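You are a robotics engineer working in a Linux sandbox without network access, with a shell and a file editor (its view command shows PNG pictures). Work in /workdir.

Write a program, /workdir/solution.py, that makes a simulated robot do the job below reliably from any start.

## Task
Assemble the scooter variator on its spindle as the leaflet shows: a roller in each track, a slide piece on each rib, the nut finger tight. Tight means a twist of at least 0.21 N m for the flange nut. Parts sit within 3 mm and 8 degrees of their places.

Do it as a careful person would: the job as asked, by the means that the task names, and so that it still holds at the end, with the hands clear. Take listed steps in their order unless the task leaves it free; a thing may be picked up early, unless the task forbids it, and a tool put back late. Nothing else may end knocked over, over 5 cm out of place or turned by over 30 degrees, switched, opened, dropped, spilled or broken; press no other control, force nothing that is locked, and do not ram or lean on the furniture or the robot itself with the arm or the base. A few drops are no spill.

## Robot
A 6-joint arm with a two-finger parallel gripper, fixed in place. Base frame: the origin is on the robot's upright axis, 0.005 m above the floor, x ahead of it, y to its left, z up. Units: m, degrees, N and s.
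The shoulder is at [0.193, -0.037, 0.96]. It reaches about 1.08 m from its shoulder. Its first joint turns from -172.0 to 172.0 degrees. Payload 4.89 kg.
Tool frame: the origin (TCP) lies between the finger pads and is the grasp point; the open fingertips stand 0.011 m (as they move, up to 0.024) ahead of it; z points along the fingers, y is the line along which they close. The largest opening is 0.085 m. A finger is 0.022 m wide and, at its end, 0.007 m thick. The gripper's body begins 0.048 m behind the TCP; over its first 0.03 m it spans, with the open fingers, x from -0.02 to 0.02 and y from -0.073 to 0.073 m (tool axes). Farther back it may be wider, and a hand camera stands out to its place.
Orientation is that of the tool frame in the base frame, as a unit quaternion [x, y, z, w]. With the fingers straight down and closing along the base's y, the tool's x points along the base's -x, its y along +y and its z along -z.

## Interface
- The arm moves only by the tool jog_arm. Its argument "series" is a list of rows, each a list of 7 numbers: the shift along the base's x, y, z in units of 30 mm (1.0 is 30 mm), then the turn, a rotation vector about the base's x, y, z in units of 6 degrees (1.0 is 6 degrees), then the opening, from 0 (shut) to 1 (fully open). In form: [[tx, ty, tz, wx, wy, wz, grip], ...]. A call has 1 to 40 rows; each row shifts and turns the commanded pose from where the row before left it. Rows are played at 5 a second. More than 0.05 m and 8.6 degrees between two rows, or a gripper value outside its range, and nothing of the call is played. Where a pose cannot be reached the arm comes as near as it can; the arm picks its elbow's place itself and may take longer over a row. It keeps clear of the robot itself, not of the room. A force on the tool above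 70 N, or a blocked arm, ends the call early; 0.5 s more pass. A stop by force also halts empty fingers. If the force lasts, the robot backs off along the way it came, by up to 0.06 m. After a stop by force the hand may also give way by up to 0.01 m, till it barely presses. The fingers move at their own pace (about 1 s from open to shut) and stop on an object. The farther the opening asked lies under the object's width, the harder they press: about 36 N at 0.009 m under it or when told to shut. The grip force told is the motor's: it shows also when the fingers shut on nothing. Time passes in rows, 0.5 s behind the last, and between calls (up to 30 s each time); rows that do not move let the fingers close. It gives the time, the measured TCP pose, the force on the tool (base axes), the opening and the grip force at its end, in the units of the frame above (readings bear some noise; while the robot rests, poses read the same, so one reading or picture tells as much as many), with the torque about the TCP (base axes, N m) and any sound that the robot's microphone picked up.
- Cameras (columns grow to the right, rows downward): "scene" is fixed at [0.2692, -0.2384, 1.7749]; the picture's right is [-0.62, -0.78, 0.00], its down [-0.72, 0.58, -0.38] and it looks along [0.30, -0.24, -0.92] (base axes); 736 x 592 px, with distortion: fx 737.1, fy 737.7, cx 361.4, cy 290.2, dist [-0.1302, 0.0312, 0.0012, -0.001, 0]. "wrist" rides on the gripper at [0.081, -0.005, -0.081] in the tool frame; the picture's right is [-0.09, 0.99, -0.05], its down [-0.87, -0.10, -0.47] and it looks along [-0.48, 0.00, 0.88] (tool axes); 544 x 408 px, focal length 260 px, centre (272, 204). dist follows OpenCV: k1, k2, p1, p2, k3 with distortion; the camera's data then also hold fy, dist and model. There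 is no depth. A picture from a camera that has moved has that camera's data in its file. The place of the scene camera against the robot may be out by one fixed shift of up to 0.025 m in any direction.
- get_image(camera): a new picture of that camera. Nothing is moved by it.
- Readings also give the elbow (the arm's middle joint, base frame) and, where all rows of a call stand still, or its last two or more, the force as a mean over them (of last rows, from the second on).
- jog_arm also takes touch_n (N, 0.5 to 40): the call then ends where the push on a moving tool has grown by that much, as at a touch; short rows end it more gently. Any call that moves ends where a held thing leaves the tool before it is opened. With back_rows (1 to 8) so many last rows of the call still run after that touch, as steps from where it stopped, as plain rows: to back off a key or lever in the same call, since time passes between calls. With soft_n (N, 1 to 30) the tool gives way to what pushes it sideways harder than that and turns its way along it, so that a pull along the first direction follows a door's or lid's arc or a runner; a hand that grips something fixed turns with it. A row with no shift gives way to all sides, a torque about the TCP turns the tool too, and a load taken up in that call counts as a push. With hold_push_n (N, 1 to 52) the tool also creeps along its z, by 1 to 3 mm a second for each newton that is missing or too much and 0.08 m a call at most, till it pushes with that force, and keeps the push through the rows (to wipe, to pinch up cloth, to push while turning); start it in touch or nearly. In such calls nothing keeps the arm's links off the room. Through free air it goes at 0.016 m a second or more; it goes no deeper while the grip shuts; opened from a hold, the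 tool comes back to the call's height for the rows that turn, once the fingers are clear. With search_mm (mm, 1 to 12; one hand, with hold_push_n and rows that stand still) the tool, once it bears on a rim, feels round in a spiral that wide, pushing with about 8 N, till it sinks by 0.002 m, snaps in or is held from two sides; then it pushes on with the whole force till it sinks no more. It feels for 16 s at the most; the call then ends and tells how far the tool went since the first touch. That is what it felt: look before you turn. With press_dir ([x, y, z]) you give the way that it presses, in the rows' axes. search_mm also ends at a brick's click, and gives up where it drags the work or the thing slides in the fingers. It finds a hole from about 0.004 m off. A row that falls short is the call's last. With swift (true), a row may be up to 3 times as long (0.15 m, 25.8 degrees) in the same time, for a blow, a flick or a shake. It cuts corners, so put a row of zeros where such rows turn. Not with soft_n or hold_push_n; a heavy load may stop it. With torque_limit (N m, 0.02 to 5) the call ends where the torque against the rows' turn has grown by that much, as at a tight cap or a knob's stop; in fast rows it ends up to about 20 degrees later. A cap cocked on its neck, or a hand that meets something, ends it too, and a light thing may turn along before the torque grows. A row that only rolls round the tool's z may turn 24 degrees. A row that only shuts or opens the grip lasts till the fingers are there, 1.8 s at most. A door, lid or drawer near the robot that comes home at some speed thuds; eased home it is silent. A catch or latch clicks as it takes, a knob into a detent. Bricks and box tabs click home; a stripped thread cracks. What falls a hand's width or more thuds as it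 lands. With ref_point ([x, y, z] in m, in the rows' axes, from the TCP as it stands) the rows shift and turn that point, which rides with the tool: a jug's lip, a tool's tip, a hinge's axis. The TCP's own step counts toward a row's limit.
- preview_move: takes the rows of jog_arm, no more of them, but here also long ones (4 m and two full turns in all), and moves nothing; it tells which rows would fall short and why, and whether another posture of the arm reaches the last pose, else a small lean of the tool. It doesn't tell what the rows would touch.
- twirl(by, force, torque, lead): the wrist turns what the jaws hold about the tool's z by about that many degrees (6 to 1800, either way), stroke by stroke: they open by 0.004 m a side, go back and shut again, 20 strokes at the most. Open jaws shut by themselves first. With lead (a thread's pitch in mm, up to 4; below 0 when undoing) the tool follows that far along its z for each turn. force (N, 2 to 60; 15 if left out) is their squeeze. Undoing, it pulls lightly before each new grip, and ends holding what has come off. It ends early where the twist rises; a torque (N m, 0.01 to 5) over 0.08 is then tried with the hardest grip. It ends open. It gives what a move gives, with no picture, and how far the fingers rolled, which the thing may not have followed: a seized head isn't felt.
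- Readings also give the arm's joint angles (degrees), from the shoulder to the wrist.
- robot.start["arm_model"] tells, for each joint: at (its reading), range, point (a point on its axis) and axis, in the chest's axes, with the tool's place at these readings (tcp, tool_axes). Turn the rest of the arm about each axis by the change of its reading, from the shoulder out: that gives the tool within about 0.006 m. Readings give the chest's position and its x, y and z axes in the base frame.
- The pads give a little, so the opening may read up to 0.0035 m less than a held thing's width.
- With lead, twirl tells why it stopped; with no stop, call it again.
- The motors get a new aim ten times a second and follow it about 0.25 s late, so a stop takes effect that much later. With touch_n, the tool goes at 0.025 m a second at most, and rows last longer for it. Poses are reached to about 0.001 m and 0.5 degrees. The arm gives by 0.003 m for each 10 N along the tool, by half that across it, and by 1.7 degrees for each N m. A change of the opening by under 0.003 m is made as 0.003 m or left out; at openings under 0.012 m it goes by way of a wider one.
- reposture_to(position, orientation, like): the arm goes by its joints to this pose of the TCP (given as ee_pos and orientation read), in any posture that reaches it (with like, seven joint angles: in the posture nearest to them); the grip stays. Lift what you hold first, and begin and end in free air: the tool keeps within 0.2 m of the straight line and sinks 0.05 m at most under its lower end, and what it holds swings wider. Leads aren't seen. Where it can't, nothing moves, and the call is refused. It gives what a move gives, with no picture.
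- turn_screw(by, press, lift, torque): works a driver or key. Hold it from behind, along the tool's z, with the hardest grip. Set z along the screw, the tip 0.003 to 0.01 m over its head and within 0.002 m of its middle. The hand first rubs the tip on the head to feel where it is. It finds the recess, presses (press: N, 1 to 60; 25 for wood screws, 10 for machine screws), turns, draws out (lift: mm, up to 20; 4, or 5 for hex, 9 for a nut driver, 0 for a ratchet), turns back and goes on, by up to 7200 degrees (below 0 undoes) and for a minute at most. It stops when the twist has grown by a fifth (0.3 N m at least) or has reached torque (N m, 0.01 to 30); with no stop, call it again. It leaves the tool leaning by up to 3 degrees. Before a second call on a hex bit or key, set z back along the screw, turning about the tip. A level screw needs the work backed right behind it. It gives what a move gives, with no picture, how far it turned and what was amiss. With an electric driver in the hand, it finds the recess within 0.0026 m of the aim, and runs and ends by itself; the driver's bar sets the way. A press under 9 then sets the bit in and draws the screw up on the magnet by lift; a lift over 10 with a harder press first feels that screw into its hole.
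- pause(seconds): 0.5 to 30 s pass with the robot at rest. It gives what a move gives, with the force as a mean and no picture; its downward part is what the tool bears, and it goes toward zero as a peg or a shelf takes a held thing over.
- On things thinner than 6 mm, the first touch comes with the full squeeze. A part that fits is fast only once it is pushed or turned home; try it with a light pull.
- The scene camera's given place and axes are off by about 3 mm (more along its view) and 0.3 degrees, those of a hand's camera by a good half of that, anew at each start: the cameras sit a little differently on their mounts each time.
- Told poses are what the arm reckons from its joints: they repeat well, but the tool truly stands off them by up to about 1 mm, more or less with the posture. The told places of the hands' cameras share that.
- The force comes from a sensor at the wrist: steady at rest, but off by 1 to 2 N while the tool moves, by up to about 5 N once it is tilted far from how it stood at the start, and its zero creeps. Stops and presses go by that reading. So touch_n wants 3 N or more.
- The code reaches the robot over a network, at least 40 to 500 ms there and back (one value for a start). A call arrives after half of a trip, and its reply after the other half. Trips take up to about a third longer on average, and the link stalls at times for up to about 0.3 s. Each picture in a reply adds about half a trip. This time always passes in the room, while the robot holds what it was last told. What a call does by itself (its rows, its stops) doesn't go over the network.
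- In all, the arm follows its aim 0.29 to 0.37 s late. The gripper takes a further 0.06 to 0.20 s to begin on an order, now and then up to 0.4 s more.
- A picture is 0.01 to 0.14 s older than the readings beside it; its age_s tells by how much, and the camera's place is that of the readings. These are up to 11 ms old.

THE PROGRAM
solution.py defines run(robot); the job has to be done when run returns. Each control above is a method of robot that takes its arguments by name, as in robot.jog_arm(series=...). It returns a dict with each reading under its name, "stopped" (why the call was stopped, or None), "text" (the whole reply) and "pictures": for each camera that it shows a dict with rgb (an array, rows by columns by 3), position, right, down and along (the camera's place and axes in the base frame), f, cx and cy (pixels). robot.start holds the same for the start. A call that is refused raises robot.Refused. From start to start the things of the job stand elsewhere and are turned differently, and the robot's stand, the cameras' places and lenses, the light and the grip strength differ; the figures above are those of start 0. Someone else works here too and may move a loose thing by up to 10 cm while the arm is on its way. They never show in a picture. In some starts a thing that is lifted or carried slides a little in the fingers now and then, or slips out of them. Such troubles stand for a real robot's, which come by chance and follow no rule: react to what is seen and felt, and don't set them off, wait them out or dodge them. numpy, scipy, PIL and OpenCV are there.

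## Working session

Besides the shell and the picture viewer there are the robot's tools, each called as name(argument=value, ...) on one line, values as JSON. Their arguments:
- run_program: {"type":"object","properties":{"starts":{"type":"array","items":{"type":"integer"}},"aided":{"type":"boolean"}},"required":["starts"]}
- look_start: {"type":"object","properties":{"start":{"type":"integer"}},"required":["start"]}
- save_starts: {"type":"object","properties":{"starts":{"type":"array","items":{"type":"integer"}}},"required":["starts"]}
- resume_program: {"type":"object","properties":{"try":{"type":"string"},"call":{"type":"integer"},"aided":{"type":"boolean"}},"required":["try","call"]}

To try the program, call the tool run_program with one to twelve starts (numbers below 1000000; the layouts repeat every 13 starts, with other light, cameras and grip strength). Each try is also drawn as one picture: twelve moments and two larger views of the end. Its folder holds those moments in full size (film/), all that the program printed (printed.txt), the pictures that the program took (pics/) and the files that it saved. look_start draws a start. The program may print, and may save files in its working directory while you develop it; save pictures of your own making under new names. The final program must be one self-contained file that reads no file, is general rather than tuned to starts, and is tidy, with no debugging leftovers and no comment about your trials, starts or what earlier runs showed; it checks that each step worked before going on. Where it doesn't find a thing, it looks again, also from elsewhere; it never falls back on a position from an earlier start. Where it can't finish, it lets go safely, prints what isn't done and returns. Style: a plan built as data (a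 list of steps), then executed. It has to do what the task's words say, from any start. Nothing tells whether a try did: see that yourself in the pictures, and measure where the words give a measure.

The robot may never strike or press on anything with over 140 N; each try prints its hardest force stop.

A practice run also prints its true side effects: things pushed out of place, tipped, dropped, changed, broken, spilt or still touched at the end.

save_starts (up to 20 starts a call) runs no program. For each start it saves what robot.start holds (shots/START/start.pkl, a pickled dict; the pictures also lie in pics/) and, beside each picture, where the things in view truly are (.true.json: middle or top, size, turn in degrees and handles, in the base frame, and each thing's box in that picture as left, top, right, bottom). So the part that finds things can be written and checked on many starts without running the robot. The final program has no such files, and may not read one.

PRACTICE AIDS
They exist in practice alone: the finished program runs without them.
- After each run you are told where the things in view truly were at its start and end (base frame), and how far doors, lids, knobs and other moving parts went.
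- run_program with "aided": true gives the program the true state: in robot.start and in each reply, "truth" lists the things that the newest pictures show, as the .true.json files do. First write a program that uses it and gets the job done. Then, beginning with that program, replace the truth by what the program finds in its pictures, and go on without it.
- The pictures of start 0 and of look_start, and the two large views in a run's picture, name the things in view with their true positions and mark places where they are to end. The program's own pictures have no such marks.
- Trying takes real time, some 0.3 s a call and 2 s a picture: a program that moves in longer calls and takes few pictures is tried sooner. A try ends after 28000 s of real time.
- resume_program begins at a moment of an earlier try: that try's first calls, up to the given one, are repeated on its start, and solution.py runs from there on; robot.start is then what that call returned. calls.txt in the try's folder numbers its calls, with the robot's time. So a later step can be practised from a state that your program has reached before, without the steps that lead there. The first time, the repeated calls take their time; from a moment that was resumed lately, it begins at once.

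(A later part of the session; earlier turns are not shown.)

View /workdir/v/a.png

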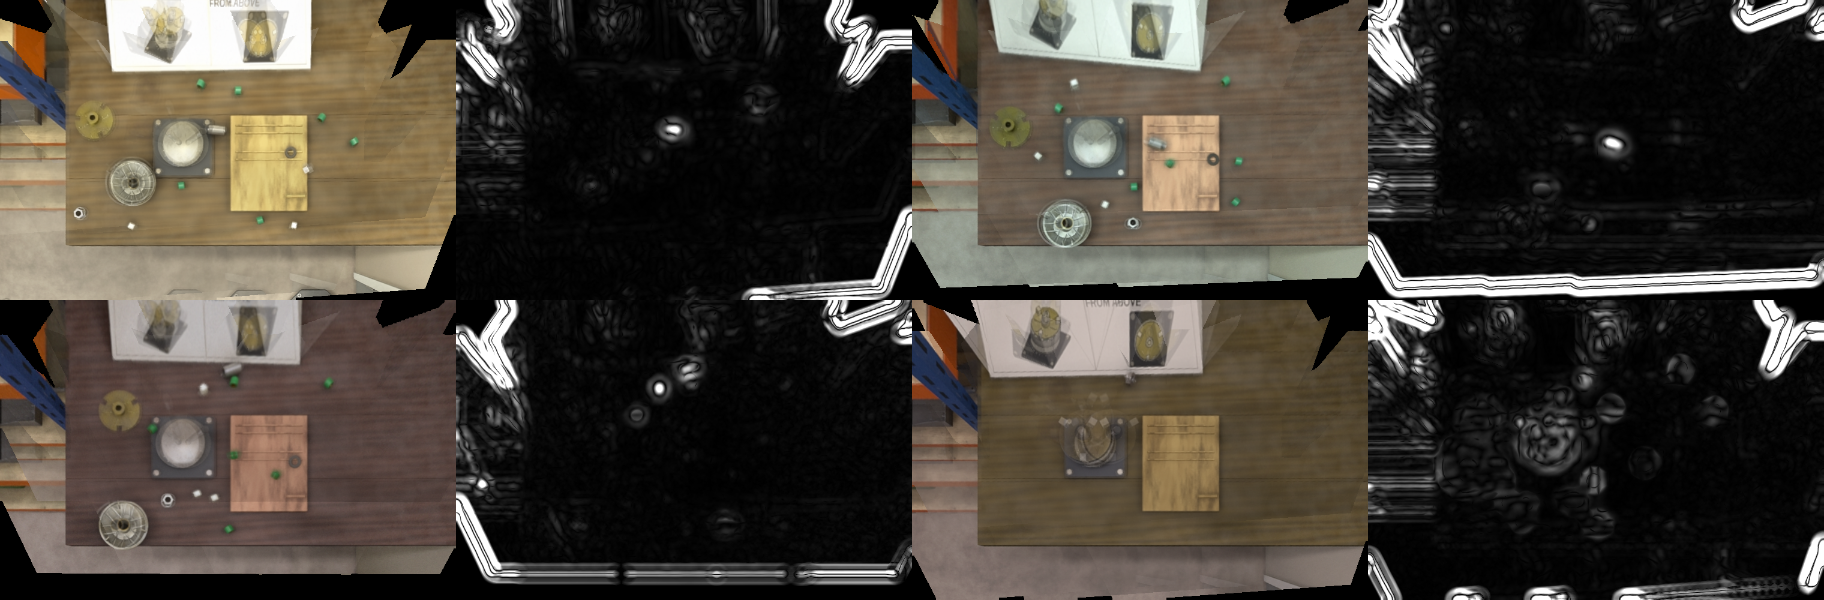

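```bash
cd /workdir && ls && wc -l src/*.py && ls dev && cat build.sh && cat src/e_bench.py
```

```text
build.sh
dev
pics
runs
shots
solution.py
src
start0
v
  151 src/a_geom.py
  238 src/b_shapes.py
  262 src/c_vision.py
  165 src/d_arm.py
  216 src/e_bench.py
  117 src/f_grips.py
  280 src/g_hand.py
  489 src/h_job.py
 1918 total
ba0.py
ba1.py
ba2.py
base0.py
cam.py
crop.py
ed.py
lib.py
m1.py
m2.py
m3.py
m4.py
marks.py
meas.py
mont.py
s_pulley.py
s_washer.py
shape.py
st.sh
t1.py
t_board.py
t_detect.py
t_drops.py
t_finger.py
t_grips.py
t_notch.py
t_novel.py
t_scene.py
t_stack.py
t_stock.py
t_tilt.py
t_true.py
t_washer_col.py
t_zoom.py
tail_aside.py
tail_common.py
tail_drop.py
tail_exp.py
tail_survey.py
tail_touch.py
tail_washer.py
#!/bin/bash
cd /workdir
if [ "$1" = final ]; then cat src/*.py | grep -v '#DBG' > solution.py; else cat src/*.py dev/tail_common.py "$@" > solution.py; fi
python -c "import solution" && wc -l solution.py

# ------------------------------------------------------------------ the bench and what lies on it

GLIMPSED, FOUND = 0.42, 0.55          # qualities of a fit: worth a closer look, and convincing
LOOSE = dict(shift=(3, 3, 2), twist=(5, 5, 10))


class Chart:
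    """Top-down maps of the bench round the spindle, drawn from several views."""
    CELL, CORNER, SIZE = 1.25, np.array([-380.0, -320.0]), (760, 500)

    def __init__(self, frame, views):
        self.frame, self.views, self.edge_maps = frame, views, {}

    def place(self, row, column, height=0.0):
        u, v, height = np.broadcast_arrays(column * self.CELL, row * self.CELL, height)
        return self.frame.to_world(np.stack([u, v, height], -1) + [*self.CORNER, 0])

    def draw(self, height, feature):
        """A feature of the pictures, laid on the plane at that height; steep views count most."""
        cells = np.float32([[0, 0], [1, 0], [0, 1]])
        rows, columns = np.mgrid[:self.SIZE[1]:10, :self.SIZE[0]:10] + 5
        total, weight = 0.0, 1e-3
        for view in self.views:
            origin, right, up = view.camera.to_local(self.place(cells[:, 1], cells[:, 0], height))
            lens = np.array([[view.focal[0], 0, view.middle[0]], [0, view.focal[1], view.middle[1]], UP])
            image, free = (cv2.warpPerspective(source, lens @ np.c_[right - origin, up - origin, origin],
                                               self.SIZE, flags=cv2.INTER_LINEAR | cv2.WARP_INVERSE_MAP)
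                           for source in (view.rgb, view.free))
            sight = view.camera.p - self.place(rows, columns, height)
            steep = unit(sight)[..., 2] ** 5 * (sight @ view.camera.axes[:, 2] < 0)
            share = np.float32(cv2.resize(steep, self.SIZE) * cv2.erode(free, np.ones((7, 7))))[..., None]
            total, weight = total + share * np.atleast_3d(feature(np.float32(image))), weight + share
        return np.squeeze(total / weight)

    def edges(self, height):
        def directions(rgb):
            image = cv2.GaussianBlur(rgb @ CHANNELS.T, (0, 0), 0.6)
            return edge_field(cv2.Scharr(image, -1, 1, 0) / 32, cv2.Scharr(image, -1, 0, 1) / 32)

        height = 2.5 * round(height / 2.5)
        if height not in self.edge_maps:
            self.edge_maps[height] = self.draw(height, directions)
        return self.edge_maps[height]

    def outline(self, points, normals, height):
        """How well a level outline matches the edges, for each place of its origin."""
        half = int(abs(points).max() / self.CELL) + 2
        kernel = np.zeros((2 * half + 1, 2 * half + 1, 2), np.float32)
        (x, y), cells = normals.T[:2], np.round(points / self.CELL).astype(int) + half
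        np.add.at(kernel, (cells[:, 1], cells[:, 0]), np.c_[x * x - y * y, 2 * x * y] / len(points))
        return sum(cv2.filter2D(self.edges(height)[..., i], -1, kernel[..., i],
                                borderType=cv2.BORDER_CONSTANT) for i in (0, 1))

    def blobs(self, height, tone, radius):
        """How much a round patch stands out from its surroundings."""
        image = self.draw(height, tone)
        return ring_mean(image, 0, radius / self.CELL) - ring_mean(image, 2.2 * radius / self.CELL,
                                                                   3 * radius / self.CELL)

    def oddness(self):
        """How much each place differs from its surroundings, whatever lies there."""
        return np.linalg.norm(self.blobs(10, lambda rgb: np.log(rgb + 12) @ (CHANNELS.T * np.float32([1, 3, 3])), 8), axis=2)

    def signs(self, kind, scale, lift):
        """How much each place looks like such a part, lying lift above the bench."""
        if kind is ROLLER:
            return self.blobs(lift + 10, lambda rgb: np.maximum(
                np.log((rgb[..., 1] + 12) / (np.maximum(rgb[..., 0], rgb[..., 2]) + 12)), 0), 5)
        if kind is SLIDER:
            image = self.draw(lift + 12, lambda rgb: rgb.min(2))
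            speck = cv2.morphologyEx(image, cv2.MORPH_TOPHAT, np.ones((19, 19)))
            return ring_mean(speck, 0, 4 / self.CELL) - ring_mean(speck, 12 / self.CELL, 16 / self.CELL)
        out = np.array([heading(a) for a in range(0, 360, 3)])
        return np.mean([self.outline(out * r * scale, out, z * scale + lift) for r, z in kind.rings], 0)


def find_board(chart):
    edges = BOARD.edges
    at, = peaks(chart.outline(edges[:, :2], np.cross(edges[:, 3:6], UP), 10), 1, 1)
    return fit(Part(BOARD, Pose(chart.place(*at), chart.frame.axes), 1.0), chart.views,
               shift=(5, 5, 0.01), growth=0.02)


def find_leaflet(chart):
    """The leaflet as a slab that leans back from its foot, and the two ends of that foot."""
    white = chart.draw(3, lambda rgb: rgb.min(2))
    white[:int((90 - chart.CORNER[1]) / chart.CELL)] = 0
    sheet = cv2.morphologyEx(np.uint8(white > 0.65 * np.percentile(white, 98)), cv2.MORPH_OPEN, np.ones((5, 25)))
    columns = np.flatnonzero(sheet.any(0))
    if len(columns) < 80:
        return [], []
    foot = chart.place(sheet.argmax(0)[columns], columns)
    dx, dy, x, y = cv2.fitLine(np.float32(foot[:, :2]), cv2.DIST_L1, 0, 0.01, 0.01).ravel()
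    along = np.array([dx, dy, 0]) * np.sign(np.array([dx, dy, 0]) @ chart.frame.axes[:, 0])
    edge = Pose([x, y, chart.frame.p[2]], turn(UP * bearing(along)))
    spread = edge.to_local(foot)
    left, right = np.percentile(spread[abs(spread[:, 1]) <= np.median(abs(spread[:, 1])) + 5, 0], (0, 100))
    slab = edge @ Pose([(left + right) / 2, 0, 0], turn(-EX * 30)) @ Pose([0, 60, -10])
    return [Solid(slab, 340, 0, ((right - left) / 2 + 10, 60))], [edge.to_world(EX * x) for x in (left, right)]


def find_rack(chart):
    """The rack beside the bench, as a wall through the near face of its blue post."""
    ground = chart.place(*np.mgrid[:chart.SIZE[1]:2, :chart.SIZE[0]:2])
    blue, seen = 0, 1
    for view, height in itertools.product(chart.views, range(0, 260, 40)):
        pixels = view.project(ground + UP * height)
        rgb, free = sample(view.rgb, pixels).astype(int), sample(view.free, pixels, cv2.INTER_NEAREST) > 0
        blue, seen = blue + (free & (rgb[..., 2] > 1.5 * rgb[..., 0] + 5)), seen + free
    post = chart.frame.to_local(ground[(blue > 0.7 * seen) & (seen > 4)])
    post = post[abs(post[:, 0]) > 2 * BASE_HALF]
    if len(post) < 20:
        return []
    face = post[abs(post[:, 0]).argsort()[2]]
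    return [block((200, 400), -100, 900, face[:2] + [200 * np.sign(face[0]), 370]).placed(chart.frame, 1)]


class Bench:
    """What is known of the workplace: the fixed things, the loose parts and the fitted ones."""

    def __init__(self, base, views):
        self.base, self.scale = base, base.scale
        self.frame = Pose(base.pose.p, turn(UP * base.pose.yaw))
        self.loose, self.fitted = [], []
        chart = Chart(self.frame, views)
        board, (leaflet, leaflet_foot) = find_board(chart), find_leaflet(chart)
        self.walls = leaflet + find_rack(chart)
        self.fixed = [base, board] if board.quality > FOUND else [base]
        self.top = block((2000, 2000), -200, 0).placed(self.frame, 1)
        self.footprints = [*leaflet_foot, *np.vstack([part.hull() for part in self.fixed])]

    def things(self, but=None):
        return [part for part in self.fixed + self.fitted + self.loose if part is not but]

    def solids(self, but=None):
        return [solid for part in self.things(but) for solid in part.solids()]

    def obstacles(self, but=None):
        return self.solids(but) + self.walls + [self.top]

    def mounted(self, kind):
        return [part for part in self.fitted if part.kind is kind]

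    def ground(self, point, but=None):
        """The spot on which a part would rest there."""
        column = np.array([[*point[:2], self.frame.p[2] + z] for z in np.arange(0, 100, 0.2)])
        inside = np.any([solid.distance(column) <= 0 for part in self.things(but) if part.kind.large
                         for solid in part.solids()], 0)
        return column[max(np.flatnonzero(inside), default=0)]

    def bedded(self, washer):
        """The washer as it would rest there; pictures tell its height and lean less well."""
        spots = np.vstack([COMPASS * radius for radius in np.linspace(7, WASHER.radius, 5) * self.scale])
        heights = [self.ground(washer.pose.p + spot)[2] for spot in spots]
        x, y, z = linprog(UP, -(spots + UP), np.negative(heights), bounds=(None, None)).x
        pose = Pose([*washer.pose.p[:2], z + WASHER.high * self.scale], swing(UP, unit(np.array([-x, -y, 1]))))
        print("  bedded", pose.p - washer.pose.p, "%.1f" % angle_between(pose.axes[:, 2], washer.upmost()), self.fixed[-1].pose.to_local(pose.p) / self.fixed[-1].scale)  #DBG
        plausible = abs(pose.p[2] - washer.pose.p[2]) < 2.5 and angle_between(pose.axes[:, 2], washer.upmost()) < 7
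        return washer.at(pose) if plausible else washer

    def recognise(self, kind, point, views, reach=5.0, but=None):
        """The best explanation of the views by such a part, lying anyhow near the point."""
        return best_fit(ways_to_lie(kind, self.scale, self.ground(point, but)), views, reach,
                        self.solids(but), **LOOSE)

    def take_stock(self, views, wanted):
        """Finds the loose parts anew; wanted tells how many there are of each kind."""
        chart, self.loose = Chart(self.frame, views), []
        kinds = [kind for kind in (PULLEY, PLATE, ROLLER, BUSH, NUT, WASHER, SLIDER) if wanted[kind]]
        on_stack = np.linalg.norm(chart.place(*np.indices(chart.SIZE[::-1])) - self.frame.p, axis=2) < 46
        stack = self.ground(self.frame.to_world(EX * 26))[2] - self.frame.p[2]
        for kind in kinds:
            signs = np.where(on_stack, chart.signs(kind, self.scale, stack),
                             np.max([chart.signs(kind, self.scale, lift) for lift in (0, 5, 10)], 0))
            self._gather(kind, wanted[kind], chart, peaks(signs, 11 / chart.CELL, wanted[kind] + 7))
        for kind in kinds:
            if sum(part.kind is kind for part in self.loose) < wanted[kind]:
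                self._gather(kind, wanted[kind], chart, peaks(chart.oddness(), 15 / chart.CELL, 40))
        self.footprints += [part.centre() for part in self.loose]
        print("stock", [(p.kind.name[:6], round(p.quality, 2)) for p in self.loose if p.quality < 0.6], len(self.loose), "of", sum(wanted.values()))  #DBG

    def _gather(self, kind, count, chart, cells):
        """Examines the places in turn, and adds the best finds until there are count such parts."""
        def taken(point, parts):
            return any(solid.distance(point) < (-1 if part.kind.large else 2)
                       or (apart(point, part.centre()) < 8 and part.kind is not BOARD)
                       for part in parts for solid in part.solids())

        count -= sum(part.kind is kind for part in self.loose)
        found = []
        for cell in cells:
            spot = self.ground(chart.place(*cell))
            views = sorted((view for view in chart.views if view.shows(spot + UP * 8)[0]),
                           key=lambda view: np.linalg.norm((view.camera.p - spot) * [1.5, 1.5, 1]))[:5]
            if len(views) < 2 or taken(spot + UP * 4, self.things()):
                continue
            part = self.recognise(kind, spot, views)
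            if part.quality > GLIMPSED and not taken(part.centre(), self.things()):
                rivals = [other for other in found if taken(part.centre(), [other])]
                if all(part.quality > other.quality for other in rivals):
                    found = [other for other in found if other not in rivals] + [part]
            if sum(part.quality > FOUND for part in found) >= count:
                break
        self.loose += sorted(found, key=lambda part: -part.quality)[:count]

    def free_spots(self, part):
        """Clear places on the bench top for a part, the roomiest and nearest first."""
        known = cv2.convexHull(np.float32(self.footprints)[:, :2].copy())
        spots = self.frame.to_world([[u, v, 0] for u in range(-300, 400, 15) for v in range(-240, 240, 15)])
        inside = np.array([cv2.pointPolygonTest(known, spot[:2].tolist(), True) for spot in spots])
        room = np.min([solid.distance(spots + UP * 2) for solid in self.solids() + self.walls], 0) - part.kind.radius
        merit = (np.minimum(room, 35) + 0.6 * np.minimum(inside, 50)
                 - 0.03 * np.linalg.norm(spots - part.centre(), axis=1))
        return [spots[i] for i in np.argsort(-merit) if inside[i] > 5 and room[i] > 4]
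```

```bash
cd /workdir && cat src/h_job.py
```

```text
# ------------------------------------------------------------------ the job

BENCH_HEIGHT = 745.0          # usual height of a workbench; only where the search begins
SURVEY = ((260, -150), (260, 0), (75, 0), (75, -150), (-110, -150), (-110, 0))
ATTEMPTS = 8
SEATED = 0.5                  # the quality of fit that confirms a part in its seat
NUT_PITCH = 1.25
NUT_TORQUE, PROOF_TORQUE = 0.32, 0.25     # N m; the task asks for 0.21
# Places to try a slide piece at, outward and sideways from its seat on the rib and in the notch.
ASTRIDE = ((-1.3, 0), (-1.6, 0.35), (-1.6, -0.35), (-2.8, 0), (-2, 0.7), (-2, -0.7), (-4, 0), (-2, 1.1), (-2, -1.1))
INTO_NOTCH = ((0, 0), (-0.8, 0), (0.6, 0), (-0.3, 0.6), (-0.3, -0.6), (-1.6, 0), (0.3, 1.1), (0.3, -1.1), (1.4, 0))


class Job:
    def __init__(self, robot, parts_list):
        self.robot, self.parts_list = robot, parts_list
        self.arm = Arm(robot)
        self.bench = self.hand = self.spindle = None

    # -- finding the work

    def find_work(self):
        """Finds the spindle, calibrates the hand camera on it and takes stock of the parts."""
        arm = self.arm
        base, views = self.find_spindle()
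        over = base.pose.to_world(UP * 145)
        facing = arm.links.facing(Pose(over, arm.aim.axes))
        for roll in (-135, -45, 45, 135):
            arm.move(arm.links.nearest(Pose(over, downward(facing + roll))))
            views.append(arm.look())
        base = fit(base, views, shift=(5, 5, 5), growth=0.03, mount=arm.mount,
                   spans=(6, 5, 4, 3, 3, 2, 2, 1.5, 1.5, 1))
        error = self.touch_spindle(base, facing)
        arm.mount.p = arm.mount.p - UP * error
        base.pose = base.pose.shifted(UP * error)
        self.spindle = fit(base, views[-4:], twist=(0.3, 0.3, 1), spans=(1.5, 1, 1)).pose
        print("base", base.pose.p, "scale %.4f q %.2f dz %.2f" % (base.scale, base.quality, error), "spindle top", self.spindle.to_world(UP * 96) - base.pose.to_world(UP * 96), "tilt %.2f" % self.spindle.tilt)  #DBG
        self.bench = Bench(base, views)
        self.hand = Handler(arm, self.bench)
        self.bench.take_stock(views, self.missing())
        _after_survey(self)  #DBG

    def find_spindle(self):
        """The spindle base, roughly from the scene camera and then from the hand's, with those views."""
        arm, home = self.arm, self.arm.aim
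        for lift in (0, 60, 120):
            arm.move(arm.links.nearest(Pose([*arm.aim.p[:2], home.p[2]], arm.aim.axes)), home.shifted(UP * lift))
            scene = View(self.robot.get_image(camera="scene")["pictures"]["scene"])
            rough = find_base(scene, BENCH_HEIGHT)
            print("rough q %.2f" % rough.quality)  #DBG
            if rough.quality < 0.3:
                continue
            u, v, height = rough.pose.to_local(home.p)
            arm.move(arm.links.nearest(Pose(rough.pose.to_world([max(u, 75), v, max(height, 260)]), home.axes)))
            views = self.overview(rough.pose)
            sight = rough.pose.p - scene.camera.p
            base = best_fit([rough.at(rough.pose.shifted(sight / sight[2] * dz)) for dz in range(-40, 41, 4)],
                            views, 45, step=1.5, shift=(5, 5, 5), growth=0.03)
            if base.quality > 0.25:
                return base, views
        raise Failed("the spindle was not found")

    def touch_spindle(self, base, yaw):
        """How much higher the spindle's end is to the touch than it looks."""
        arm = self.arm
        top = Pose(base.pose.to_world(UP * (SPINDLE_TOP * base.scale + tip_reach(0))), downward(yaw))
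        arm.move(top.shifted(UP * 25), opening=0)
        arm.move(top.shifted(UP * 8), rest=1)
        error = arm.lower(top.p[2] - 10, force=3, pace=1) - 10
        touched = arm.reading["stopped"]
        arm.rise(30)
        if not touched:
            raise Failed("the spindle is not where it was seen")
        return error

    def overview(self, frame):
        views = []
        for u, v in SURVEY:
            self.arm.move(self.arm.links.nearest(Pose(frame.to_world([u, v, 215]), downward(frame.yaw + 90))),
                          opening=FULL_OPENING)
            views.append(self.arm.look())
        return views

    def missing(self):
        return {kind: count - len(self.bench.mounted(kind)) for kind, count in self.parts_list.items()}

    def look_again(self):
        arm, frame = self.arm, self.bench.frame
        self.hand.travel(arm.links.nearest(Pose(frame.to_world([*SURVEY[0], 215]), downward(frame.yaw + 90))))
        views = self.overview(frame)
        self.follow_stack(views, span=60)
        self.bench.take_stock(views, self.missing())

    # -- fetching

    def fetch(self, kind, seats):
        """Gets a part of this kind into the hand, held so that it can go into one of the seats."""
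        hand, part = self.hand, None
        for _ in range(8):
            part = part or self.choose(kind, seats)
            if part is None or not hand.inspect(part):
                part = None
                self.look_again()
                continue
            burden = self.lying_on(part)
            if burden:
                if hand.inspect(burden):
                    self.move_aside(burden, hand.choose_grip(burden))
                else:
                    self.look_again()
                part = None
                continue
            grip = hand.choose_grip(part, seats)
            if grip and grip.final:
                return hand.pick(part, grip)
            part = self.move_aside(part, grip)
        raise Failed(f"no {kind.name} could be found and taken")

    def clear_base(self):
        """Moves aside the parts that would be hard to take once the variator stands beside them."""
        bench, hand = self.bench, self.hand
        variator = cylinder(PULLEY.radius, 0, SPINDLE_TOP - 12).placed(bench.frame, bench.scale)
        for part in [part for part in bench.loose if variator.distance(part.centre()) < 45]:
            grip = hand.choose_grip(part, expected=[variator])
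            if not (grip and grip.final):
                if not hand.inspect(part):
                    raise Retry(f"the {part.kind.name} is not where it was seen")
                self.move_aside(part, hand.choose_grip(part))

    def choose(self, kind, seats):
        """The loose part of this kind that is easiest to take."""
        parts, awkward = sorted((p for p in self.bench.loose if p.kind is kind), key=lambda p: -p.quality), []
        for part in parts if len(parts) > 1 else []:
            grip = self.hand.choose_grip(part, seats)
            if grip and grip.final:
                return part
            awkward += [part] if grip else []
        return next(iter(awkward + parts), None)

    def lying_on(self, part):
        return next((other for other in self.bench.loose if part.kind.large and not other.kind.large
                     and apart(other.centre(), part.centre()) < part.kind.radius * part.scale + 5), None)

    def move_aside(self, part, grip):
        if grip is None:
            raise Retry(f"the {part.kind.name} lies where the fingers cannot take it")
        self.hand.pick(part, grip)
        return self.hand.set_down(grip.up @ grip.tool.axes)

    # -- seats

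    def on_spindle(self, height, yaws=range(0, 360, 15)):
        return [Pose(self.spindle.to_world(UP * height * self.bench.scale), turn(UP * yaw)) for yaw in yaws]

    def height_of(self, kind):
        """How high the top of a fitted part is on the spindle, at nominal size."""
        part, = self.bench.mounted(kind)
        return self.spindle.to_local(part.pose.p)[2] / part.scale + kind.high

    def bush_seats(self):
        return either_way(self.on_spindle(DISC_TOP), BUSH, self.bench.scale)

    def pulley_seats(self):
        return self.on_spindle(self.height_of(BUSH) - BUSH.high, self.rib_bearing() + np.array([0, 120, 240]))

    def rib_bearing(self):
        """One rib points to the front, as in the leaflet's view from above."""
        return self.bench.frame.yaw - 90

    def roller_seats(self):
        pulley, = self.bench.mounted(PULLEY)
        seats = [pulley.pose @ Pose((heading(yaw) * ROLLER_AT + UP * (TRACK_FLOOR + ROLLER_RADIUS)) * pulley.scale,
                                    turn(UP * yaw) @ LYING) for yaw in range(30, 360, 60)]
        return self.vacant(seats, ROLLER)

    def plate_seats(self):
        pulley, = self.bench.mounted(PULLEY)
        return self.on_spindle(self.height_of(BUSH), pulley.pose.yaw + np.array([0, 120, 240]))

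    def slider_seats(self):
        pulley, = self.bench.mounted(PULLEY)
        seats = [pulley.pose @ Pose((heading(yaw) * SLIDER_AT + UP * (RIB_TOP - SLOT_TOP)) * pulley.scale, turn(UP * yaw))
                 for yaw in (0, 120, 240)]
        return self.vacant(seats, SLIDER)

    def washer_seats(self):
        return either_way(self.on_spindle(self.height_of(PLATE) - WASHER.low), WASHER, self.bench.scale)

    def nut_seats(self):
        return self.on_spindle(self.height_of(WASHER))

    def vacant(self, seats, kind):
        return [seat for seat in seats if all(apart(seat.p, part.pose.p) > 12 for part in self.bench.mounted(kind))]

    # -- fitting

    def follow_stack(self, views, screens=(), span=12):
        """Measures anew where the pulley and the plate are: they turn freely and have play."""
        bench = self.bench
        for part in bench.mounted(PLATE) + bench.mounted(PULLEY):
            turns = range(-span, span + 1, 2)
            if part.kind is PULLEY and bench.mounted(PLATE):
                lag = wrap(bench.mounted(PLATE)[0].pose.yaw - part.pose.yaw, 120)
                turns = [lag] if bench.mounted(SLIDER) else lag + np.arange(-8, 9, 2)
            above = [bench.base] + bench.fitted[bench.fitted.index(part) + 1:]
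            seen = best_fit([part.turned(turn(UP * by)) for by in turns], views, 1.2,
                            [*screens, *(solid for other in above for solid in other.solids())],
                            shift=(1, 1, 0.01), twist=(0.01, 0.01, 3))
            print("    ", part.kind.name[-6:], self.spindle.to_local(seen.pose.p)[:2], "%.1f" % wrap(seen.pose.yaw - self.rib_bearing(), 120), "q %.2f" % seen.quality)  #DBG
            if seen.quality > GLIMPSED:
                for rider in bench.mounted(ROLLER if part.kind is PULLEY else SLIDER):
                    rider.pose = seen.pose @ part.pose.inverse() @ rider.pose
                part.pose = seen.pose

    def true_up(self, kind, yaw, slack, play):
        """Turns the pulley or the plate by its hub to within slack of yaw, and centres it within play."""
        arm, (part,) = self.arm, self.bench.mounted(kind)
        width, facing = 2 * part.solids()[-1].radius, arm.links.facing(Pose(part.pose.p, downward(0)))
        for _ in range(2):
            offset = self.spindle.to_local(part.pose.p) * [1, 1, 0] @ self.spindle.axes.T
            twist = wrap(part.pose.yaw - yaw, 120)
            if abs(twist) < slack and np.linalg.norm(offset) < play:
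                return
            print("true up", kind.name, offset, "%.1f" % twist)  #DBG
            axes = downward(facing + wrap(bearing(offset) + 90 - facing, 180))
            hub = part.pose.to_world(UP * (kind.high * part.scale - 4 + tip_reach(width))) - offset
            self.hand.travel(Pose(hub + UP * HOVER, axes), width + 9)
            arm.settle(Pose(hub + UP * 7, axes), (0.6, 0.2))
            if arm.lower(hub[2]) < 1.5:
                arm.grip(0)
                turned = Pose(arm.aim.p, turn(-UP * twist) @ axes)
                arm.move(arm.aim.shifted(UP), turned.shifted(UP), turned, pace=1)
            self.hand.release(width + 9)
            self.follow_stack(self.hand.look_closely(part, lean_and_yaw(axes)[1], (30, 0)))
            play += 0.5

    def hover(self, seats, height):
        """Brings the held part that far over a seat, and sees how both stand there; returns the seat."""
        hand = self.hand
        seat = next(iter(hand.aims(hand.held, seats())), None)
        if seat is None:
            raise Retry("no seat can be reached with this grip")
        hand.travel(self.tool_at(seat).shifted(UP * (height + 12)))
        view = hand.check_hold()
        self.follow_stack([view], hand.held.at(view.tool @ hand.held.pose).solids())
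        seat = nearest_seat(seats(), seat)
        if angle_between(self.tool_at(seat).axes[:, 2], -UP) > 16:
            raise Retry("the part has turned in the fingers")
        return seat

    def tool_at(self, seat):
        """The tool's pose when the held part is in the seat."""
        return seat @ squared(self.hand.held).pose.inverse()

    def over_spindle(self, seats):
        """Holds the part just over the spindle's end; returns its seat."""
        top = self.spindle.to_world(UP * SPINDLE_TOP * self.bench.scale)
        way = top[2] - self.hand.held.at(seats()[0]).foot()
        seat = self.hover(seats, way)
        self.arm.settle(self.tool_at(seat).shifted([*(top - seat.p)[:2], way + 3]), 0.3)
        print("  over", self.arm.pose.p - self.tool_at(seat).p, "roll %.0f" % self.arm.links.roll(self.arm.pose), "lean", lean_and_yaw(self.tool_at(seat).axes)[0])  #DBG
        return seat

    def bear_down(self, seat, force=4.0):
        """Lowers the held part until it bears; returns how far it still is from the seat."""
        left = self.arm.lower(self.tool_at(seat).p[2] - 4, force) - 4
        self.hand.check_load()
        print("  bears, left %.2f" % left, (self.arm.pose.p - self.tool_at(seat).p) @ seat.axes, (self.arm.reading["stopped"] or "")[:30])  #DBG
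        return left

    def slide_on(self, seats):
        """Threads the held part onto the spindle, feeling round wherever it catches on a rim."""
        seat = self.over_spindle(seats)
        for _ in range(4):
            if self.bear_down(seat) < (10 if self.hand.held.kind in (BUSH, PULLEY) else 3.5):
                return self.let_go(seat)
            self.arm.move(rest=3, hold_push_n=8, search_mm=3)
            print("  search", self.arm.pose.p - self.tool_at(seat).p, self.arm.reading["stopped"])  #DBG
            self.hand.check_hold()
        self.arm.rise(self.way_clear() + 25)
        raise Retry("the part did not go down the spindle")

    def lay_in_track(self, seats):
        """Lowers the roller between the walls at a track's upper end, from where it rolls home.

        Farther in, the hub and the ribs leave the fingers no room.
        """
        arm, hand, (pulley,) = self.arm, self.hand, self.bench.mounted(PULLEY)

        def upper_end(seat):
            """Where the roller is when the fingertips rest on the pulley's rim."""
            rim = pulley.pose.p + (heading(seat.yaw) * RAMP_AT + UP * RIM_TOP) * pulley.scale
            return Pose(rim - UP * (hand.held.pose.p[2] - tip_reach(arm.opening)), seat.axes)

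        place = self.hover(lambda: [upper_end(seat) for seat in seats()], 10)
        for aside in (0, 0.7, -0.7, 0):
            arm.settle(self.tool_at(place).shifted(place.axes[:, 2] * aside + UP * 6), (0.6, 0.25))
            if self.bear_down(place, 3) < 1.7:
                break
        arm.rise(0.7)
        self.let_go(place, 3.4)
        return nearest_seat(seats(), place)

    def set_on_rib(self, seats):
        """Sets the slide piece astride its rib, and leads it from there into the plate's notch."""
        scale = self.bench.scale
        entry = (SLIDER_HALF[2] + SLOT_TOP) * scale
        seat = self.hover(seats, entry)
        plate, = self.bench.mounted(PLATE)
        notch = seat.to_local(plate.pose.p + heading(seat.yaw + wrap(plate.pose.yaw - seat.yaw, 120)) * SLIDER_AT * scale)
        print("  notch off", notch[:2])  #DBG
        left = self.try_places(seat, ASTRIDE, entry + 1.5, entry - 2)
        self.try_places(seat, notch[:2] + INTO_NOTCH, left, 3)
        return self.let_go(seat)

    def try_places(self, seat, places, left, depth):
        """Lowers the held part at one place after another, until less than depth is left to go."""
        height = left + 1
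        for x, y in places:
            if left < depth:
                break
            self.arm.rise(1)
            self.arm.settle(self.tool_at(seat).shifted(seat.axes @ [x, y, height]), (0.3, 0.15))
            left = self.bear_down(seat, 3)
            if left > depth:
                self.hand.check_hold()
                left = self.arm.pose.p[2] - self.tool_at(seat).p[2]
        if left > depth:
            self.arm.rise(self.way_clear())
            raise Retry("the part did not go into its seat")
        return left

    def screw_on(self, seats):
        """Sets the nut on the thread's end and runs it down."""
        seat = self.over_spindle(seats)
        self.bear_down(seat)
        for _ in range(8):
            stopped = self.arm.twirl(NUT_TORQUE, NUT_PITCH)
            print("  twirl", self.arm.pose.p - self.tool_at(seat).p, stopped, self.arm.reading["fingers rolled"], "roll %.0f" % self.arm.links.roll(self.arm.pose))  #DBG
            if stopped and self.resists(PROOF_TORQUE):
                return self.let_go(seat)
        self.let_go(seat)
        raise Failed("the nut did not get tight")

    def resists(self, torque):
        """Whether the nut between the open fingers withstands that twist."""
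        arm, opening = self.arm, self.arm.opening
        arm.grip(0)
        start, before = arm.aim, arm.reading["wrist_torque"][2]
        stopped = arm.move(Pose(start.p, turn(-UP * 9) @ start.axes), pace=0.25, torque_limit=torque)
        print("  proof", stopped, before, arm.reading["wrist_torque"], "turned %.1f" % rotvec_of(arm.pose.axes @ start.axes.T)[2], "open %.1f" % arm.opening)  #DBG
        arm.grip(opening)
        return bool(stopped)

    def way_clear(self):
        """How far the hand has to rise for the fingertips to clear the spindle."""
        return max(25, self.spindle.to_world(UP * (SPINDLE_TOP * self.bench.scale + 42))[2] - self.arm.aim.p[2])

    def let_go(self, seat, gap=7):
        self.hand.release(self.arm.opening + gap, self.way_clear())
        return seat

    def confirm(self, kind, seat):
        """Looks whether such a part sits in the seat, from up to three sides, and if so counts it as fitted."""
        bench, links = self.bench, self.arm.links
        part, screens = Part(kind, seat, bench.scale), [s for p in [bench.base] + bench.fitted for s in p.solids()]
        guesses = [part.turned(turn(UP * by)) for by in (range(0, 60, 10) if kind is NUT else (0,))]
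        if kind is ROLLER:
            guesses += [part.at(seat.shifted(UP * 2)).turned(turn(seat.axes[:, 0] * by)) for by in (-60, -30, 30, 60)]
        facing, outward = links.facing(self.arm.aim), bearing(seat.p - self.spindle.p)
        sides = sorted(facing + np.array([0, 60, -60, 120, -120]),
                       key=lambda yaw: abs(yaw - facing - links.roll(self.arm.aim)))
        if kind is ROLLER:
            sides = [yaw for yaw in sides if abs(wrap(yaw - outward)) < 135]
        for yaw in sides[:3]:
            views = self.hand.look_closely(part, yaw, (30, 0))
            seen = best_fit(guesses, views, 3, screens, keep=5, **LOOSE)
            self.follow_stack(views, seen.solids())
            off, lean = seen.centre() - part.centre(), angle_between(seen.upmost(), UP)
            seated = (seen.quality > SEATED and np.hypot(*off[:2]) < 4 and abs(off[2]) < 2.2 and lean < 8
                      and (kind is not WASHER or darkens_hub(seen, views)))
            print("  confirm", "OK" if seated else "BAD", kind.name[-6:], [v.index for v in views], "q %.2f" % seen.quality, off, "lean %.1f" % lean, "r %.1f z %.1f" % (apart(self.spindle.p, seen.pose.p) / bench.scale, self.spindle.to_local(seen.pose.p)[2] / bench.scale), "t", self.arm.reading["clock"])  #DBG
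            _mark("confirm", seen, views)  #DBG
            if seated:
                bench.fitted.append(fit(seen.levelled(), views, screens, spans=(1.5, 1, 1)))
                return True
        return False

    def found_in_seat(self, kind, seats):
        """Whether a part that is missing, or was taken for loose, turns out to sit in one of the seats."""
        loose = [part for part in self.bench.loose if part.kind is kind]
        for part in loose:
            seat = nearest_seat(seats, part.pose)
            if np.linalg.norm(part.at(seat).centre() - part.centre()) < 7 and self.confirm(kind, seat):
                self.bench.loose.remove(part)
                return True
        return not loose and any(self.confirm(kind, seat) for seat in seats[:self.missing()[kind]])

    def fit_part(self, kind, seats_of, method):
        """Fetches a part, brings it into one of its seats by that method, and checks it there."""
        seats = partial(seats_of, self)
        if self.found_in_seat(kind, seats()):
            return
        if kind in (ROLLER, PLATE):
            self.true_up(PULLEY, self.rib_bearing(), 3.5, 0.6 if kind is PLATE else 3)
        if kind is SLIDER and not self.bench.mounted(SLIDER):
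            self.true_up(PLATE, self.bench.mounted(PULLEY)[0].pose.yaw, 1.4, 1.5)
        self.fetch(kind, seats())
        if not self.confirm(kind, method(self, seats)):
            raise Retry("the part does not sit in its seat")

    def withdraw(self):
        """Takes the empty hand away from the work."""
        aside = Pose(self.bench.frame.to_world([75, -150, 215]), downward(lean_and_yaw(self.arm.aim.axes)[1]))
        self.hand.travel(self.arm.links.nearest(aside), FULL_OPENING)

    # -- running the plan

    def do(self, step):
        """Does a step. After a mishap it frees the hand or looks over the bench, and tries again."""
        for attempt in range(ATTEMPTS):
            try:
                if self.hand and self.hand.held:
                    self.hand.set_down()
                if self.hand and attempt:
                    self.look_again()
                return step.action(self, *step.arguments)
            except Retry as reason:
                print(f"{step.name}: {reason}; trying again")
        raise Failed(f"{ATTEMPTS} attempts came to nothing")


def darkens_hub(washer, views):
    """Whether that ring is the black washer: the gold hub under it has the same outline."""
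    top = washer.centre() + UP * WASHER.high
    ring, plate = ([np.median(view.colours(top + points), 0) + 5 for view in views]
                   for points in (COMPASS * 9.5, COMPASS * 24 - UP * 12))
    return np.mean(np.log(np.divide(ring, plate)) @ [1.3, 0, -1]) < -0.22


def nearest_seat(seats, pose):
    return min(seats, key=lambda seat: np.linalg.norm(seat.p - pose.p) + np.linalg.norm(seat.axes - pose.axes))


def either_way(seats, kind, scale):
    """The seats, and the same with the part turned end for end."""
    return seats + [seat @ Pose(UP * (kind.low + kind.high) * scale, INVERTED) for seat in seats]


@dataclass
class Step:
    name: str
    action: callable
    arguments: tuple = ()


def fitting(name, kind, seats, method, count=1):
    return [Step(name.format(number + 1), Job.fit_part, (kind, seats, method)) for number in range(count)]


PLAN = [
    Step("find the spindle and the parts", Job.find_work),
    Step("clear the spindle base", Job.clear_base),
    *fitting("drive bush onto the spindle", BUSH, Job.bush_seats, Job.slide_on),
    *fitting("sliding pulley over the bush", PULLEY, Job.pulley_seats, Job.slide_on),
    *fitting("roller {} into a track", ROLLER, Job.roller_seats, Job.lay_in_track, 6),
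    *fitting("ramp plate over the ribs", PLATE, Job.plate_seats, Job.slide_on),
    *fitting("slide piece {} onto a rib", SLIDER, Job.slider_seats, Job.set_on_rib, 3),
    *fitting("thrust washer onto the spindle", WASHER, Job.washer_seats, Job.slide_on),
    *fitting("flange nut on and finger tight", NUT, Job.nut_seats, Job.screw_on),
    Step("take the hand clear", Job.withdraw),
]


def run(robot):
    job = Job(robot, Counter(step.arguments[0] for step in PLAN if step.action is Job.fit_part))
    _JOB.append(job)  #DBG
    for number, step in enumerate(PLAN):
        try:
            job.do(step)
        except (Failed, robot.Refused) as reason:
            print(f"Stopped: {reason}")
            print("Not done: " + "; ".join(left.name for left in PLAN[number:]))
            if job.hand:
                with suppress(Failed, robot.Refused):
                    job.do(PLAN[-1])
            return
    print("The variator is assembled and its nut is tight.")
```

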